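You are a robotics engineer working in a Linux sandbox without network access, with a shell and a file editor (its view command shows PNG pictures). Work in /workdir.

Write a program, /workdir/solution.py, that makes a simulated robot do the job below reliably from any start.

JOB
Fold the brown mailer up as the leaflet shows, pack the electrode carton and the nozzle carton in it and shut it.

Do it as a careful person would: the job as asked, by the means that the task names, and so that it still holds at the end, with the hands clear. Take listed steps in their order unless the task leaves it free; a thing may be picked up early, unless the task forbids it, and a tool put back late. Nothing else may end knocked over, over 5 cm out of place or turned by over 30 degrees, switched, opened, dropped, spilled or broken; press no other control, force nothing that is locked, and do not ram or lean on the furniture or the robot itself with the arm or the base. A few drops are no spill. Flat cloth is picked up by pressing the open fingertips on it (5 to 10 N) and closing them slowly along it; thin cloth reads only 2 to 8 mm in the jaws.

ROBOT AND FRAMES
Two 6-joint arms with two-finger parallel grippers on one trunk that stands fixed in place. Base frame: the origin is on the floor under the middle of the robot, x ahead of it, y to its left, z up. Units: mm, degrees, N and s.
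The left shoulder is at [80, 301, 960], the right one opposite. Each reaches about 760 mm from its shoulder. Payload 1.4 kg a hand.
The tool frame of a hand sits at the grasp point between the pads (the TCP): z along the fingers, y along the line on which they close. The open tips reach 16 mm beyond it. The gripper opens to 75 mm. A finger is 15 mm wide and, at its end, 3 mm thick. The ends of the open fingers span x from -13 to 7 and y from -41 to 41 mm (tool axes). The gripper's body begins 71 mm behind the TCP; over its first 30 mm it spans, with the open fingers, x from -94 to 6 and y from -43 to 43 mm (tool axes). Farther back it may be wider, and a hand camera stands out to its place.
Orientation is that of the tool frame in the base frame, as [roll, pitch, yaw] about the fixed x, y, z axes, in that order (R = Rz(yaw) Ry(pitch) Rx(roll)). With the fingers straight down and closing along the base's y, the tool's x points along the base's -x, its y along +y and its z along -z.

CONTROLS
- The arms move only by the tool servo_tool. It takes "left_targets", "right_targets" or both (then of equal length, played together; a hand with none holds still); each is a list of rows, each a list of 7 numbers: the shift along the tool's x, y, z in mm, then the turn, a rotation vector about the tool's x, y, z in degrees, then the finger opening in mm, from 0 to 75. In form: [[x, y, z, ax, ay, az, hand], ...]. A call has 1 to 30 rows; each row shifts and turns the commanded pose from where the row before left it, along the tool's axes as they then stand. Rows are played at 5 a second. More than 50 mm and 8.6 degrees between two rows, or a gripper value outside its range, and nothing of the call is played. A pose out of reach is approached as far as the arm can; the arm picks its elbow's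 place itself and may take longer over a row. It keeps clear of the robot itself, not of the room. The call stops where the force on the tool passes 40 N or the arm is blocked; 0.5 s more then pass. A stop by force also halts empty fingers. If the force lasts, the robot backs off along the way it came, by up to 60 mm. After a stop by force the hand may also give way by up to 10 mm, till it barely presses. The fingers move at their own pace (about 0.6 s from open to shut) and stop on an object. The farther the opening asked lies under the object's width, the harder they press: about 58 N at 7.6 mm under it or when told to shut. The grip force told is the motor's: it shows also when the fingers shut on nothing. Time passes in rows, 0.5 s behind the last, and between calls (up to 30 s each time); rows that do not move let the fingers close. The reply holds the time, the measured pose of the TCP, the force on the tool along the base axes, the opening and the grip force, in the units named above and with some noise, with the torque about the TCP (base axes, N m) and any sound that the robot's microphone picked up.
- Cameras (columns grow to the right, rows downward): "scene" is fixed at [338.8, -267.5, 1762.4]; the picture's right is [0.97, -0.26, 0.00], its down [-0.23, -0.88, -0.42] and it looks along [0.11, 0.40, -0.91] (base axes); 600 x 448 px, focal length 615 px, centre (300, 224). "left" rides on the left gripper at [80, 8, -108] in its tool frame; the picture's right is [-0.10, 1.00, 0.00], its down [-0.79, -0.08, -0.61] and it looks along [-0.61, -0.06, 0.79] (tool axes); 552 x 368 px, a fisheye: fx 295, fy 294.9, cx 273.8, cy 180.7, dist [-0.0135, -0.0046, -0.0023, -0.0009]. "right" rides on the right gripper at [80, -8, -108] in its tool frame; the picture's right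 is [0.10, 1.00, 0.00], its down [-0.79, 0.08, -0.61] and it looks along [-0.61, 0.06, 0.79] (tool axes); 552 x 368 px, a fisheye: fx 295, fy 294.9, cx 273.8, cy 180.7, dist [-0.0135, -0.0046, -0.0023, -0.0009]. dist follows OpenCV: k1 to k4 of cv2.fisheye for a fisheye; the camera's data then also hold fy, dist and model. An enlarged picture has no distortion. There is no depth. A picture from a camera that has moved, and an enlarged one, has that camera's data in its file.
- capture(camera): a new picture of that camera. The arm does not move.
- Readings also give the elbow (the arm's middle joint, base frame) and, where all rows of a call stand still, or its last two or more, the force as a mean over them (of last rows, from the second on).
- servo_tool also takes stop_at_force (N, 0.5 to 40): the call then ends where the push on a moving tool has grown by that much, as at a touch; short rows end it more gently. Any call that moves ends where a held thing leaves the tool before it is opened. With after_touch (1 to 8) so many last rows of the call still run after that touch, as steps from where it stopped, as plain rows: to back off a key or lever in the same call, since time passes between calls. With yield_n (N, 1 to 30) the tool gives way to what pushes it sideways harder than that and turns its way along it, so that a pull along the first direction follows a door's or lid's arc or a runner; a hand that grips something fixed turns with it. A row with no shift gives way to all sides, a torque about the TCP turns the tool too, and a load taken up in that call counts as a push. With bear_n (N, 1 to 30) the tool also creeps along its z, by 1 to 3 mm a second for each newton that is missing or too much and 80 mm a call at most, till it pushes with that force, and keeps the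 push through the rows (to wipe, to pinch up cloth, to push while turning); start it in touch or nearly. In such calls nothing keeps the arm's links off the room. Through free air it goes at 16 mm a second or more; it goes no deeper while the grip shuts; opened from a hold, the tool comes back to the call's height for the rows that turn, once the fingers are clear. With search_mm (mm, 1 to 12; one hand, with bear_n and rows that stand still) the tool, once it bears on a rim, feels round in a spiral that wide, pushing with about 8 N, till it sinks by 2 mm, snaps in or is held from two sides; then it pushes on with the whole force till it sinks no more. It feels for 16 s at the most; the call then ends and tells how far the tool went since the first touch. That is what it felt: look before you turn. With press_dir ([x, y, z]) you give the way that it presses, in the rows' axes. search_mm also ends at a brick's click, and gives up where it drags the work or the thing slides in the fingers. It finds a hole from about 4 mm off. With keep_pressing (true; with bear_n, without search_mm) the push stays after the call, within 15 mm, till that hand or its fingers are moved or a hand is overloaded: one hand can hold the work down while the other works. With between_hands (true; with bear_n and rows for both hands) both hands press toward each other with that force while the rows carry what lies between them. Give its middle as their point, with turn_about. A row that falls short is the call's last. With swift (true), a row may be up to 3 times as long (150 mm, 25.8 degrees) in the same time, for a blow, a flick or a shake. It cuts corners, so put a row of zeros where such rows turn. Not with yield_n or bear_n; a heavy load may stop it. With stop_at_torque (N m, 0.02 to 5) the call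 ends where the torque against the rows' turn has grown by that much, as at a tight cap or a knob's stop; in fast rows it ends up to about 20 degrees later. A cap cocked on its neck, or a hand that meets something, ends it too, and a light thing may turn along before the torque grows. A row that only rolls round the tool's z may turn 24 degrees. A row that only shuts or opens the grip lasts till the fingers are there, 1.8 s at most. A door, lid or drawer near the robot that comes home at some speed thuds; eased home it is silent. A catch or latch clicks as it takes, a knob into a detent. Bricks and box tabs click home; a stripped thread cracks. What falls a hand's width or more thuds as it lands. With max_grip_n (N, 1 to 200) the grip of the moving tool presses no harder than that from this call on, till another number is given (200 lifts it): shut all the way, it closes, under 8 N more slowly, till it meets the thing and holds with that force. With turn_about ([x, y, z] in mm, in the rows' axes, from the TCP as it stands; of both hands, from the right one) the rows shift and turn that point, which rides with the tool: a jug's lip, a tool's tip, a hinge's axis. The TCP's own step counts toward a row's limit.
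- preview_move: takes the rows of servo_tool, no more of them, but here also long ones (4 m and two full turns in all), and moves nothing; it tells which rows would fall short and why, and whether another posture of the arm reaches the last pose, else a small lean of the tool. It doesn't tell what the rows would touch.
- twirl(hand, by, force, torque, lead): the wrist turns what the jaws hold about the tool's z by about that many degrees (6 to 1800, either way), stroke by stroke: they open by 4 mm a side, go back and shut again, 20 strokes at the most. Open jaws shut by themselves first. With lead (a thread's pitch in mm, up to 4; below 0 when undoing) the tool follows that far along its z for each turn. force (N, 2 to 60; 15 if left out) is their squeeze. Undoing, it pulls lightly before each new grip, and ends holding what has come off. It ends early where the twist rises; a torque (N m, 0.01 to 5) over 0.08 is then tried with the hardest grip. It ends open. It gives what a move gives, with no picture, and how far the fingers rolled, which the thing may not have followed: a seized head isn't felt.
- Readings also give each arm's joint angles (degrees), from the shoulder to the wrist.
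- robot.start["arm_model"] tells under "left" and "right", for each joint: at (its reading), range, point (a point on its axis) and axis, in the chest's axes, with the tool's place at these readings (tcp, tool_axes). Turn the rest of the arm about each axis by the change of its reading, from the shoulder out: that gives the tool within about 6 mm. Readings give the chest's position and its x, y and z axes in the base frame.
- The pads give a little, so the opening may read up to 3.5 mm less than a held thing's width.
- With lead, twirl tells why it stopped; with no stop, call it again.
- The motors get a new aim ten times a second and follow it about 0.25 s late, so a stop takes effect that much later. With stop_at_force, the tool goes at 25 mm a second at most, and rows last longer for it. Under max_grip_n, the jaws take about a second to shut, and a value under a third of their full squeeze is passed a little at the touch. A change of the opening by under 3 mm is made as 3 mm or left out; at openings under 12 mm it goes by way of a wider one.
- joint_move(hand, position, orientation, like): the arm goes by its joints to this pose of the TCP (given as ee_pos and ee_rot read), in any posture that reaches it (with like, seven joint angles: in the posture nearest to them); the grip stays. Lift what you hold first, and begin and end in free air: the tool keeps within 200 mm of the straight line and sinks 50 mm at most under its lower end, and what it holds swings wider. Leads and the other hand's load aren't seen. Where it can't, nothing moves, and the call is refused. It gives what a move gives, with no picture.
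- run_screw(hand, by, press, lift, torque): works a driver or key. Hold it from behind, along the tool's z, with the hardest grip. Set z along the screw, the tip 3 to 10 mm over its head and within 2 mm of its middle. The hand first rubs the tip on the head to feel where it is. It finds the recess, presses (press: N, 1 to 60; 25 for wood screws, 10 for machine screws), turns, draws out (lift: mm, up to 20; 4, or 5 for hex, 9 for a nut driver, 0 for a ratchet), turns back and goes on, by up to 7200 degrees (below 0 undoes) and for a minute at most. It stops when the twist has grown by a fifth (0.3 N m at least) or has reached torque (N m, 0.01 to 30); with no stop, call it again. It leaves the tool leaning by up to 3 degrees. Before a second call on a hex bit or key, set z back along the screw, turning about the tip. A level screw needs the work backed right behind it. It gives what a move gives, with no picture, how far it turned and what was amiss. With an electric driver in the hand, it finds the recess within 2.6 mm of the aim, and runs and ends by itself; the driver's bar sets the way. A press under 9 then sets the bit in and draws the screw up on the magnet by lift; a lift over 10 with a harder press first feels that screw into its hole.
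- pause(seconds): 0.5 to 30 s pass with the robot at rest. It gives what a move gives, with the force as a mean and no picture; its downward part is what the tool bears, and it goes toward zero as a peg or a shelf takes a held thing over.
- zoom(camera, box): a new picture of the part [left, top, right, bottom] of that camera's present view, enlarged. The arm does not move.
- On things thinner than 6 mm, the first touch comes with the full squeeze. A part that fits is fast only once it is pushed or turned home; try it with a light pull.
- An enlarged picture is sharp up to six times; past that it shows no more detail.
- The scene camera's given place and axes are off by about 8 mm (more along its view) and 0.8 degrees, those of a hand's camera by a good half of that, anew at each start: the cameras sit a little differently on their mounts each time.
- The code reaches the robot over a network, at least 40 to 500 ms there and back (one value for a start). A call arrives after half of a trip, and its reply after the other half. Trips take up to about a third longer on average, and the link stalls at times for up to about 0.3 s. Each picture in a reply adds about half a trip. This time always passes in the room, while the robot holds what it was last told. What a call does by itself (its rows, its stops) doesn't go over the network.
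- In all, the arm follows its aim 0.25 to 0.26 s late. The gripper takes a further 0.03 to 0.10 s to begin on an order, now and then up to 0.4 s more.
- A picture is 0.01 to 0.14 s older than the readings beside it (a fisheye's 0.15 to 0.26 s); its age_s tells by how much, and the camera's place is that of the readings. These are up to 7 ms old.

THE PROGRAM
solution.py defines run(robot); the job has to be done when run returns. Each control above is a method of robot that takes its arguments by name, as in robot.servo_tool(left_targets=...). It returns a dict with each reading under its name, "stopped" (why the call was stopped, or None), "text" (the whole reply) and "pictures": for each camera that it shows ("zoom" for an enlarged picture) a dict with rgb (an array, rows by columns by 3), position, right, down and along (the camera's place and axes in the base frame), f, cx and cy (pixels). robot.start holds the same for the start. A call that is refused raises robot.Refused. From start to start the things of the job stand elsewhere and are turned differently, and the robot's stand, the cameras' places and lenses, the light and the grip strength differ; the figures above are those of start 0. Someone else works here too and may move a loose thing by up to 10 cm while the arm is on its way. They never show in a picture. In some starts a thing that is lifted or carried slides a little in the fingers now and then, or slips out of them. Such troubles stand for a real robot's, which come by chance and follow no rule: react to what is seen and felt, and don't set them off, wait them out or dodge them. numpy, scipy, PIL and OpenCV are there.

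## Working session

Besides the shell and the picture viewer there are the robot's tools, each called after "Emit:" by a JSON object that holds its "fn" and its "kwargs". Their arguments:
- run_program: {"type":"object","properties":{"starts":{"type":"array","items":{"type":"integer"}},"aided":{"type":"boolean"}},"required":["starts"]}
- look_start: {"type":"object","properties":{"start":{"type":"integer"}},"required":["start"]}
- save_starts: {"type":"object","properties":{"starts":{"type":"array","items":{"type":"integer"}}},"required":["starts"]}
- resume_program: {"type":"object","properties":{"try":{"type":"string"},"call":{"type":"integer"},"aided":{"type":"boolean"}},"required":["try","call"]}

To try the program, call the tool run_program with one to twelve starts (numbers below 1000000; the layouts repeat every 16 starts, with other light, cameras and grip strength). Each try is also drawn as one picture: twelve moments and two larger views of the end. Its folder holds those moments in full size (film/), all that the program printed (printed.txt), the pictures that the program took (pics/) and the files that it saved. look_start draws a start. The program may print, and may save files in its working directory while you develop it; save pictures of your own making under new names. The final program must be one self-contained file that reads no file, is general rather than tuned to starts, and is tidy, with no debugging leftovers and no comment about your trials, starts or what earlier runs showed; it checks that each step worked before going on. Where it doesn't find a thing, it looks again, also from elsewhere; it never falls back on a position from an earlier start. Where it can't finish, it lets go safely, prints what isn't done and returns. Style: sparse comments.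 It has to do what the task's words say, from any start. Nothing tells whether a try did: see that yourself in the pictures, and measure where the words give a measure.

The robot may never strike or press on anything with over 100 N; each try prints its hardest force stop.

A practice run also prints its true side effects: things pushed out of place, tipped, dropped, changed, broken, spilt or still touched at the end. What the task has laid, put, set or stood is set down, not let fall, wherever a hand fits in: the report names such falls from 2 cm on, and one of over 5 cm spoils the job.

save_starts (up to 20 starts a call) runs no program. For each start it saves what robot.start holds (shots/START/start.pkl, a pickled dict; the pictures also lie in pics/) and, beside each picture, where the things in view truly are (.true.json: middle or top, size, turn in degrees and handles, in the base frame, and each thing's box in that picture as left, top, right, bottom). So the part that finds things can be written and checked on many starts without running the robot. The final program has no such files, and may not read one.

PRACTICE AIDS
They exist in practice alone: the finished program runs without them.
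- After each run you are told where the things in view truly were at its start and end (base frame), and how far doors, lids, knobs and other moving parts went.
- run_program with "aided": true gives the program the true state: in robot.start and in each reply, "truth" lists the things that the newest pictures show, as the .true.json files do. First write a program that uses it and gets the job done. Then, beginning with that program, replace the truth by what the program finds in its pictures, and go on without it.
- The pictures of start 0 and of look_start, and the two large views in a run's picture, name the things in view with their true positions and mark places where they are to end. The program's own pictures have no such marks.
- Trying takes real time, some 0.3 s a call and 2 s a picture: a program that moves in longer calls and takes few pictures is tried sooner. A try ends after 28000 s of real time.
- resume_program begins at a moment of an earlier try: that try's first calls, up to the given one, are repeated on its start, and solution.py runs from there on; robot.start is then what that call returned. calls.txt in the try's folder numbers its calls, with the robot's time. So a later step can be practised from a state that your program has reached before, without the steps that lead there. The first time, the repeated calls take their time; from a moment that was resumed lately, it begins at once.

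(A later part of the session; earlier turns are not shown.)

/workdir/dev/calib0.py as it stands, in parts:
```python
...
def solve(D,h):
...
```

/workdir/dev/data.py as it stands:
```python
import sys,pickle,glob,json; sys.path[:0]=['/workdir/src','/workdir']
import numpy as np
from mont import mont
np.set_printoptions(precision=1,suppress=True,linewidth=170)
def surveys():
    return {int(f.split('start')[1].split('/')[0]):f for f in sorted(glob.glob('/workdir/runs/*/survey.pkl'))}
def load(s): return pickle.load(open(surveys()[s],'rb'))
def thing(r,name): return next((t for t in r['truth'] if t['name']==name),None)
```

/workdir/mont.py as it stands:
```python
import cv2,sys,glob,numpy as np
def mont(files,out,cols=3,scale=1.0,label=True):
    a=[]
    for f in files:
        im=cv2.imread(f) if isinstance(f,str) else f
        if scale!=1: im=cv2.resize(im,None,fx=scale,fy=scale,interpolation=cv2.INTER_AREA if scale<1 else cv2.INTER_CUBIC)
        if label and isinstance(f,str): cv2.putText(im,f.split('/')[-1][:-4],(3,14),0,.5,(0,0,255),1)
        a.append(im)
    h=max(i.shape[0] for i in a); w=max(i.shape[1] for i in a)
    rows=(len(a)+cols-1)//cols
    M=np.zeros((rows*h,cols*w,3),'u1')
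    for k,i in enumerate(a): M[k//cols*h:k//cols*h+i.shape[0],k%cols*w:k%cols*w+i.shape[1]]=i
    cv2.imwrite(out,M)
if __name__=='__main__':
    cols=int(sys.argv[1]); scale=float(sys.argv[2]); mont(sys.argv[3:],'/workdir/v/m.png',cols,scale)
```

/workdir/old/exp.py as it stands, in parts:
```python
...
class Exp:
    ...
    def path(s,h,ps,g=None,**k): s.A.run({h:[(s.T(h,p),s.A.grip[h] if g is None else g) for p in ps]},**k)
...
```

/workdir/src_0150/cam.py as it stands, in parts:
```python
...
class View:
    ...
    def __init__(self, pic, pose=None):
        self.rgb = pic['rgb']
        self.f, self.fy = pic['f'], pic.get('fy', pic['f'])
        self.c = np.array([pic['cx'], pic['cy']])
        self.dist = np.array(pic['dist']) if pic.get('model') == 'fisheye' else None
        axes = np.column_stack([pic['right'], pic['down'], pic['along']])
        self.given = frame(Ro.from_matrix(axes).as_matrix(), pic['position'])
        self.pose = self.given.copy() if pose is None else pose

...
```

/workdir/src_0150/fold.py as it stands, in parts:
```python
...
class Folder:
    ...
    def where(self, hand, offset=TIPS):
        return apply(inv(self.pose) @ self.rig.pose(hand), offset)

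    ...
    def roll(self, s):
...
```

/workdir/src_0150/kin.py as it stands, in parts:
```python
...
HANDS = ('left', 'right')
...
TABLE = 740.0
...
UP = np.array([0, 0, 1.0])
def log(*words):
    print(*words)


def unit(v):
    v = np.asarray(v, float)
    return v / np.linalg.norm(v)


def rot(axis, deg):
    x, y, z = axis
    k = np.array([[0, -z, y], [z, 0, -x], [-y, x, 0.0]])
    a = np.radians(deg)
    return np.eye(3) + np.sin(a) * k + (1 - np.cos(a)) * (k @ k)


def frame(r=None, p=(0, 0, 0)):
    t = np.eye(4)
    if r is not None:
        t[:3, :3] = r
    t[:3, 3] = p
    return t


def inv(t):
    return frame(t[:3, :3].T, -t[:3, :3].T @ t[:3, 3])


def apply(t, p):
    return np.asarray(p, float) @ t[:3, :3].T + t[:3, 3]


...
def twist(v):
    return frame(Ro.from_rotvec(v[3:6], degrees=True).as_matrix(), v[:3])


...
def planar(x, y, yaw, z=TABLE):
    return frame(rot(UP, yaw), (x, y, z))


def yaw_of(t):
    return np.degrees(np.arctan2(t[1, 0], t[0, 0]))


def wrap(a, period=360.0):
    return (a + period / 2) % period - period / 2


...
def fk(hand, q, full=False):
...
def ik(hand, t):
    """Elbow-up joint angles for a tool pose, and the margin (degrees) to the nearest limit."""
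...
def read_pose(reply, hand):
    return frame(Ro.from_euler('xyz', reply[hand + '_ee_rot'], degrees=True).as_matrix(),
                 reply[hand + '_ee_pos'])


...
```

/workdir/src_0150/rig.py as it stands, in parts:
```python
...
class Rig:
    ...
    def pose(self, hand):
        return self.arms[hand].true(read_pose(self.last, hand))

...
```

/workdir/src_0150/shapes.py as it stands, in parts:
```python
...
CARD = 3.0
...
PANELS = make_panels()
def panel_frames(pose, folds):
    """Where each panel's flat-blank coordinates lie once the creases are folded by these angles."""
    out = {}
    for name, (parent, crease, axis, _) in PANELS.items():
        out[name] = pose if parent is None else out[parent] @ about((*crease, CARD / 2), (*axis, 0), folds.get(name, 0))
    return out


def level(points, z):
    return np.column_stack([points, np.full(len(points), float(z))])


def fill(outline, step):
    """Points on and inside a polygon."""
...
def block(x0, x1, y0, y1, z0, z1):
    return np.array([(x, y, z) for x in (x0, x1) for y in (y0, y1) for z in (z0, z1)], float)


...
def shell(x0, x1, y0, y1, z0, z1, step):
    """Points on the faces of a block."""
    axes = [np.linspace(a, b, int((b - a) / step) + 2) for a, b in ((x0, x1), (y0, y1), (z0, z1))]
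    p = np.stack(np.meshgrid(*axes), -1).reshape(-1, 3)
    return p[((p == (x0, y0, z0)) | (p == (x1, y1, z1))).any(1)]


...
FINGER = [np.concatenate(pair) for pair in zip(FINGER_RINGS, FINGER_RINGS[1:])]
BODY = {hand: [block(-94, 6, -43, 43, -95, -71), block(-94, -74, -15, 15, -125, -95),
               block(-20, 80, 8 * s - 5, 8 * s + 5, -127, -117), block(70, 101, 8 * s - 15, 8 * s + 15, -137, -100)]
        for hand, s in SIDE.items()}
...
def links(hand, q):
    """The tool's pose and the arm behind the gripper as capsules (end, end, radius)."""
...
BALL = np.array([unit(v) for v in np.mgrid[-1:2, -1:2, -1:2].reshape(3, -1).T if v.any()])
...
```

View /workdir/v/m.png

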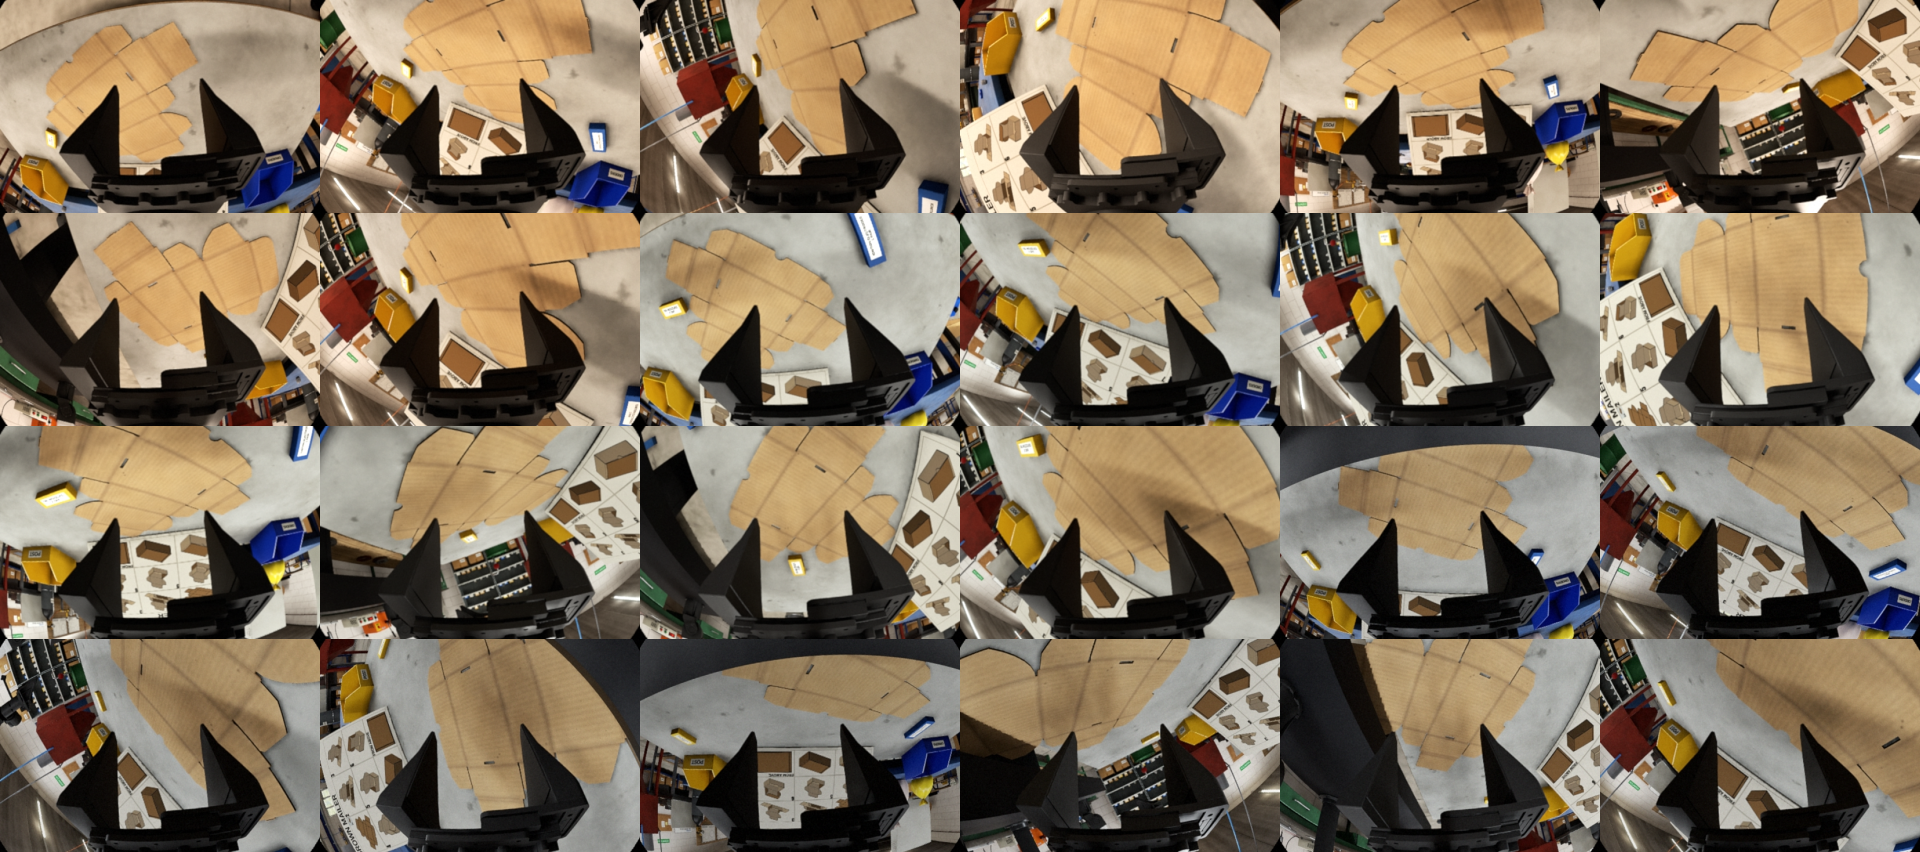

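```bash
cd /workdir; cat > src/see.py <<'E'
from shapes import *

NAMES = list(PANELS)


def sample(image, uv, border=0):
    uv = np.asarray(uv, np.float32)
    return cv2.remap(image, uv[..., 0], uv[..., 1], cv2.INTER_LINEAR, borderValue=(border,) * 4)


def ramp(value, low, high):
    return np.clip((value - low) / (high - low), 0, 1)


def camera_pose(picture):
    axes = np.column_stack([picture['right'], picture['down'], picture['along']])
    return frame(Ro.from_matrix(axes).as_matrix(), picture['position'])


class View:
    """A picture, its camera's pose (columns: right, down, along) and what the robot hides of it."""

    def __init__(self, picture, pose, blockers=()):
        self.pose, self.rgb = pose, cv2.GaussianBlur(picture['rgb'].astype(np.float32), (0, 0), 0.7)
        self.focal = np.array([picture['f'], picture.get('fy', picture['f'])])
        self.centre = np.array([picture['cx'], picture['cy']]) - 0.5
        self.dist = picture['dist'] if picture.get('model') == 'fisheye' else None
        self.open = np.ones(self.rgb.shape[:2], np.float32)
        for points in blockers:
            ahead = points[apply(inv(pose), points)[:, 2] > 0.25 * np.linalg.norm(points - pose[:3, 3], axis=1)]
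            if len(ahead) > 2:
                cv2.fillConvexPoly(self.open, cv2.convexHull(self.project(ahead).round().astype(np.int32)), 0)
        self.open = cv2.erode(self.open, np.ones((9, 9)))
        self.balance(np.zeros(3))

    def balance(self, cast):
        """Sorts the pixels, given the table's colour cast in this camera."""
        tint = np.log(self.rgb + 8) - cast.astype(np.float32)
        self.warmth, self.redness = tint[..., 0] - tint[..., 2], tint[..., 0] - tint[..., 1]
        hue = self.redness / np.maximum(self.warmth, 0.2)
        self.card = ramp(self.warmth, 0.2, 0.45) * ramp(hue, 0.17, 0.25) * ramp(hue, 0.8, 0.65)
        self.votes = (self.card - (1 - self.card) * ramp(self.rgb.max(2), 35, 70)) * self.open

    def project(self, points):
        d = (points - self.pose[:3, 3]) @ self.pose[:3, :3]
        if self.dist is None:
            return d[..., :2] / np.maximum(d[..., 2:], 1.0) * self.focal + self.centre
        r = np.maximum(np.hypot(d[..., 0], d[..., 1]), 1e-9)
        a = np.minimum(np.arctan2(r, d[..., 2]), 1.4)
        return d[..., :2] * (a * np.polyval([*self.dist[::-1], 1], a * a) / r)[..., None] * self.focal + self.centre


def rim(outline, step):
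    """Points along a polygon, and the outward normals there."""
    sense = np.sign(cv2.contourArea(outline.astype(np.float32), True))
    rows = []
    for a, b in zip(outline, np.roll(outline, -1, 0)):
        n = int(np.linalg.norm(b - a) / step + 0.6)
        rows += [(*(a + (b - a) * (i + 0.5) / n), *(sense * unit(b - a)[::-1] * (1, -1))) for i in range(n)]
    return np.array(rows)


def blank_labels():
    labels = np.full((560, 560), -1, np.int32)
    for k, name in enumerate(NAMES):
        cv2.fillPoly(labels, [((PANELS[name][3] + 280) * 8).astype(np.int32)], k, shift=3)
    return labels


LABELS = blank_labels()
RIMS = [rim(PANELS[name][3], 5.0) for name in NAMES]
RIM_PANEL = np.concatenate([np.full(len(r), k) for k, r in enumerate(RIMS)])
RIM_POINT, RIM_OUT = level(np.concatenate(RIMS)[:, :2], CARD / 2), level(np.concatenate(RIMS)[:, 2:], 0)
CORNERS = [level(np.concatenate([np.linspace(a, b, int(np.linalg.norm(b - a) / 40) + 1, False)
                                 for a, b in zip(PANELS[name][3], np.roll(PANELS[name][3], -1, 0))]), CARD / 2) for name in NAMES]


def stacked(pose, folds):
    return np.array(list(panel_frames(pose, folds).values()))


def placed(frames, panel, points):
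    return np.einsum('nij,nj->ni', frames[panel, :3, :3], points) + frames[panel, :3, 3]


def cast_rays(frames, eye, points, own):
    """How far behind these points the rays from the eye first meet another panel."""
    depth, length = np.full(len(points), np.inf), np.linalg.norm(points - eye, axis=1)
    for k, t in enumerate(frames):
        origin, rays = apply(inv(t), eye), (points - eye) @ t[:3, :3]
        far = (CARD / 2 - origin[2]) / (rays[:, 2] + 1e-9)
        x, y = np.clip(origin[:2] + far[:, None] * rays[:, :2] + 280.5, 0, 559).astype(int).T
        hit = (LABELS[y, x] == k) & (far > 0) & (own != k)
        depth[hit] = np.minimum(depth[hit], ((far - 1) * length)[hit])
    return depth


def find_edges(view, frames, reach):
    """For each rim point in sight: its panel, its place there, the normal in the picture, and the edge found along it."""
    eye, axes = view.pose[:3, 3], frames[RIM_PANEL, :3, :3]
    points, out = placed(frames, RIM_PANEL, RIM_POINT), np.einsum('nij,nj->ni', axes, RIM_OUT)
    along = np.cross(axes[:, :, 2], out)
    aside = np.cross(along, points - eye)
    aside *= (np.sign((aside * out).sum(1)) / (np.linalg.norm(aside, axis=1) + 1e-9))[:, None]
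    local = RIM_POINT + np.outer(np.sign((aside * axes[:, :, 2]).sum(1)) * CARD / 2, UP)
    behind = np.minimum(*(cast_rays(frames, eye, points + gap * aside, RIM_PANEL) for gap in (2.5, 5)))
    points = placed(frames, RIM_PANEL, local)
    uv = view.project(points)
    normal = (view.project(points + along) - uv)[:, ::-1] * (1, -1)
    normal *= (np.sign(((view.project(points + aside) - uv) * normal).sum(1)) / (np.linalg.norm(normal, axis=1) + 1e-9))[:, None]
    seen = (behind > 12) & (sample(view.open, uv[:, None])[:, 0] > 0.99) & ((points - eye) @ view.pose[:3, 2] > 30)
    steps = np.arange(-reach - 4, reach + 4.1, 0.5)
    lines = uv[:, None] + steps[:, None] * normal[:, None]
    rgb, card, free = (sample(image, lines) for image in (view.rgb, view.card, view.open))
    inside, outside = (card[:, :-16] + card[:, 3:-13]) / 2, (card[:, 13:-3] + card[:, 16:]) / 2
    slope = np.linalg.norm(rgb[:, 9:-7] - rgb[:, 7:-9], axis=2)
    contrast = np.linalg.norm(rgb[:, 12:-4] - rgb[:, 4:-12], axis=2) / (np.linalg.norm(rgb[:, 12:-4] + rgb[:, 4:-12], axis=2) / 2 + 30)
    fits = np.where(np.isinf(behind)[:, None], ramp(inside - outside, 0.2, 0.7) * ramp(contrast, 0.03, 0.12),
                    inside * ramp(contrast, 0.15, 0.4) * (reach < 9))
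    fits *= free[:, :-16] * free[:, 16:]
    best = (fits * np.sqrt(slope) * np.exp(-0.5 * (steps[8:-8] / reach) ** 2))[:, 1:-1].argmax(1) + 1
    rows = np.arange(len(best))
    around = np.clip(best[:, None] + np.arange(-3, 4), 0, slope.shape[1] - 1)
    weights = slope[rows[:, None], around] ** 3 + 1e-9
    offset = np.where(fits[rows, best] > 0.4, (steps[8:-8][around] * weights).sum(1) / weights.sum(1), np.nan)
    return RIM_PANEL[seen], local[seen], normal[seen], (uv + offset[:, None] * normal)[seen], np.isinf(behind)[seen]


def overlap(views, frames):
    """How well the mailer's outline covers the card-coloured pixels, in square millimetres."""
    corners = np.concatenate([apply(t, c) for t, c in zip(frames, CORNERS)])
    total = 0.0
    for view in views:
        mask = np.zeros(view.votes[::2, ::2].shape, np.uint8)
        for outline in np.split((4 * view.project(corners)).astype(np.int32), np.cumsum([len(c) for c in CORNERS])[:-1]):
            cv2.fillPoly(mask, [outline], 1, shift=3)
        total += view.votes[::2, ::2][mask > 0].sum() * (2 * np.linalg.norm(frames[0, :3, 3] - view.pose[:3, 3]) / view.focal[0]) ** 2
    return total


class Fit:
    """The mailer's pose and folds, fitted to pictures. slack: how far the pose's six freedoms and the named folds may be off."""

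    def __init__(self, views, pose, folds, slack, loose):
        self.views, self.start, self.rest, self.names = views, pose, folds, list(loose)
        self.slack = np.r_[slack, list(loose.values())].astype(float)
        self.x = np.r_[np.zeros(6), [folds.get(name, 0) for name in loose]]
        self.prior = self.x.copy()

    def state(self, x=None):
        x = self.x if x is None else x
        return self.start @ twist(x), {**self.rest, **dict(zip(self.names, x[6:]))}

    def search(self, rounds=8, size=50):
        random, mean, spread = np.random.default_rng(0), self.x, np.diag(self.slack ** 2)
        for _ in range(rounds):
            tries = np.r_[[mean], random.multivariate_normal(mean, spread, size)]
            scores = [overlap(self.views, stacked(*self.state(x))) - 40 * (((x - self.prior) / self.slack) ** 2).sum() for x in tries]
            best = tries[np.argsort(scores)[::-1][:size // 6]]
            mean, spread = best[:size // 12].mean(0), 0.3 * spread + 0.7 * np.cov(best.T)
        self.x = mean
        return self

    def refine(self, reaches=(12, 8, 5, 3, 3)):
        for reach in reaches:
            frames = [stacked(*self.state(self.x + d)) for d in np.r_[[0 * self.x], 0.1 * np.eye(len(self.x))]]
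            found = [find_edges(view, frames[0], reach) for view in self.views]
            misses = np.concatenate([[((view.project(placed(f, panel, local)) - edge) * normal).sum(1) for f in frames]
                                     for view, (panel, local, normal, edge, _) in zip(self.views, found)], axis=1)
            valid = np.isfinite(misses[0])
            miss, slopes, step = misses[0, valid], (misses[1:, valid] - misses[0, valid]).T / 0.1, 0 * self.x
            for scale in np.linspace(reach / 2, max(0.8, reach / 5), 6):
                weight = 0.25 / (1 + ((miss + slopes @ step) / scale) ** 2) ** 2
                self.certainty = slopes.T * weight @ slopes + np.diag(self.slack ** -2)
                step = -np.linalg.solve(self.certainty, slopes.T * weight @ miss + (self.x - self.prior) / self.slack ** 2)
            self.x = self.x + step
        self.panel, self.outer = (np.concatenate([f[i] for f in found]) for i in (0, 4))
        self.met = valid.copy()
        self.met[valid] = abs(miss + slopes @ step) < 2
        self.doubt = np.sqrt(np.diag(np.linalg.inv(self.certainty)))
        self.found = found
        return self

    def support(self, *names):
        """The share of the visible outline, of these panels or of all, that lies on edges in the pictures."""
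        chosen = self.outer & (np.isin(self.panel, [NAMES.index(name) for name in names]) | (not names))
        return self.met[chosen].sum() / (chosen.sum() + 4)


def arm_parts(hand, q, grip, camera=True):
    """The arm as convex clouds of points."""
    tool, capsules = links(hand, q)
    _, p, _ = fk(hand, q, True)
    parts = [(part + (0, grip / 2, 0)) * (1, s, 1) for part in FINGER for s in (1, -1)]
    parts += [shell(-94, 6, y, y + 30, -95, -71, 25) for y in (-60, -30, 0, 30)] + BODY[hand][1:] * camera
    limbs = [np.r_[a + 1.15 * r * BALL, b + 1.15 * r * BALL] for a, b, r in capsules + [(p[1], p[2], 45)]]
    return [apply(tool, part) for part in parts] + limbs * camera


SHELF_PARTS = [block(-60, 163, y, y + 70, 830, 895) for y in range(-420, 420, 70)]
PLAN_STEP = 3.0
PLAN = np.dstack([*np.mgrid[30:930:PLAN_STEP, -660:660:PLAN_STEP], np.zeros((300, 440))])


def plan(view, image, height):
    """An image seen from above, on a level over the table; rows run along x, columns along y."""
    return sample(image, view.project(PLAN + (TABLE + height) * UP))


def table_cast(view):
    """The colour of the commonest bright tint in front of the robot."""
    tint = plan(view, np.log(view.rgb + 8) * view.open[..., None], 0)[100:220, 50:390].reshape(-1, 3)
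    tint = tint[tint.min(1) > np.log(70)]
    if len(tint) < 500:
        return None
    warmth = tint[:, 0] - tint[:, 2]
    tint = tint[abs(warmth - np.percentile(warmth, 25)) < 0.08]
    return np.median(tint - tint[:, 1:2], 0)


def find_blank(views):
    """The pose at which the flat blank best covers the card-coloured pixels, and the share of it that they fill."""
    votes = sum(plan(view, view.votes, CARD) for view in views) / len(views)
    votes = cv2.copyMakeBorder(cv2.resize(votes, None, fx=0.5, fy=0.5, interpolation=cv2.INTER_AREA), *[47] * 4, cv2.BORDER_CONSTANT)
    spots = np.dstack([*np.mgrid[-47:48, -47:48] * 2 * PLAN_STEP, np.zeros((95, 95))])
    shape = (LABELS >= 0).astype(np.float32)
    shape = 1.5 * shape - 0.5 * cv2.dilate(shape, np.ones((37, 37)))
    best = []
    for yaw in range(-180, 180, 4):
        scores = cv2.matchTemplate(votes, sample(shape, (spots @ rot(UP, yaw))[..., :2] + 280), cv2.TM_CCORR)
        i, j = np.unravel_index(scores.argmax(), scores.shape)
        best.append((scores.max() * (2 * PLAN_STEP) ** 2 / (LABELS >= 0).sum(), *(PLAN[2 * i, 2 * j, :2] + PLAN_STEP / 2), yaw))
    share, *pose = max(best)
    return planar(*pose), share
E
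cat > dev/draw.py <<'E'
from data import *
from see import *
def draw(fit,k=0,scale=1):
    v=fit.views[k]; im=np.clip(v.rgb[:,:,::-1]*(.55+.45*v.open[...,None])*1.15,0,255).astype('u1').copy()
    im=cv2.resize(im,None,fx=scale,fy=scale); fr=stacked(*fit.state()); panel,local,normal,edge,outer=find_edges(v,fr,3)
    uv=v.project(placed(fr,panel,local))
    for u,e,o in zip(uv,edge,outer):
        ok=np.isfinite(e[0]) and np.linalg.norm(u-e)<2
        cv2.circle(im,tuple(np.round((u+.5)*scale-.5).astype(int)),1,((0,255,0) if o else (255,255,0)) if ok else ((0,0,255) if o else (255,0,255)),-1)
    return im
def blockers(r,own=None):
    return SHELF_PARTS+[p for h in HANDS for p in arm_parts(h,ik(h,read_pose(r,h))[0],r[h+'_grip_width'],h!=own)]
E
cat > /tmp/t.py <<'E'
import sys,time; sys.path.insert(0,'/workdir/dev')
from draw import *
ims=[]
for s in surveys():
    d=load(s); m=thing(d['start'],'brown mailer'); t0=time.time()
    p=d['scene']['pictures']['scene']; v=View(p,camera_pose(p),blockers(d['parked'])); cast=table_cast(v); v.balance(cast)
    M,share=find_blank([v]); t1=time.time()
    p=d['zoom']['pictures']['zoom']; z=View(p,camera_pose(p),blockers(d['parked'])); z.balance(cast)
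    f=Fit([z],M,{},(10,10,10,1,1,4),{}).refine((20,12,8,5,3,3)); P=f.state()[0]
    print(s,cast*100,round(share,2),M[:2,3]-m['centre'][:2],wrap(yaw_of(M)-m['yaw']).round(1),f.x,f.doubt*10,round(f.support(),2),round(t1-t0,2),round(time.time()-t1,2))
    ims.append(draw(f))
mont(ims,'/workdir/v/m.png',4,.8)
E
python3 /tmp/t.py
```

```text
16 [ 2.6  0.  -2.8] 0.38 [-1.5  7.5] 1.0 [-3.9  1.6  3.6 -0.1 -0.  -1.1] [ 8.   1.8 20.4  3.1  3.   0.8] 0.96 0.12 0.08
17 [  4.3   0.  -10.5] 0.69 [4.5 5.5] -2.0 [11.4 -2.3 -3.3  0.6  1.1  1.2] [18.6  3.  18.   2.1  2.1  1.2] 0.95 0.11 0.08
18 [ 4.   0.  -6.5] 0.86 [-6.5 11.5] 1.0 [-7.3 -1.1 -7.5  0.   0.3 -0.5] [ 5.8  2.1 15.6  3.2  3.   0.8] 0.98 0.11 0.08
19 [ 3.   0.  -7.2] 0.87 [ 15.5 -14.5] 0.0 [  3.1   0.1 -10.8   0.6  -0.2  -0.2] [ 3.5  2.7 14.8  3.9  5.7  1. ] 0.98 0.11 0.07
20 [ 2.7  0.  -2.9] 0.2 [-2.5  1.5] 2.0 [  2.7   5.9 -15.8   0.1   0.   -1.7] [ 3.4  2.9 17.1  3.6  4.5  0.9] 0.98 0.1 0.07
21 [ 3.6  0.  -5.8] 1.0 [13.5  8.5] 0.0 [ 1.8 -2.   0.6  0.5  0.3  0.4] [ 3.5  5.4 15.1  2.9  4.   1.2] 0.97 0.11 0.08
22 [ 0.2  0.  -4. ] 1.0 [-19.5  14.5] -1.0 [  5.    9.2 -10.4  -0.8   0.2   1.3] [ 3.2  6.2 15.9  2.2  3.2  1.1] 0.97 0.11 0.08
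23 [  9.7   0.  -13.6] 0.99 [-13.5  -1.5] 2.0 [-3.1  0.4 -0.   0.1  0.  -1.8] [ 3.7  2.4 15.5  4.3  6.2  1. ] 0.97 0.11 0.08
24 [-5.4  0.  -0.6] 0.8 [-4.5  3.5] 1.0 [-3.6 -0.4 -7.2  0.7  0.  -0.6] [ 3.2  3.1 13.4  5.9  5.3  1.1] 0.95 0.11 0.08
25 [ 3.5  0.  -6.3] 0.95 [-19.5 -11.5] 1.0 [-0.1  0.6  3.  -0.2  0.7 -1.6] [ 3.5  2.5 14.4  4.9  4.4  0.8] 0.96 0.11 0.08
26 [ 0.3  0.  -3.9] 1.07 [8.5 9.5] 1.0 [ 5.8  2.6 24.5 -0.4  0.4 -1.1] [ 3.8  2.2 13.8  4.1  3.9  0.8] 0.97 0.11 0.08
27 [ 7.   0.  -9.1] 0.91 [0.5 3.5] -1.0 [  7.3   7.1 -17.2   0.2   0.3   1.9] [ 3.3  2.9 17.6  4.3  6.   1. ] 0.89 0.11 0.08
```

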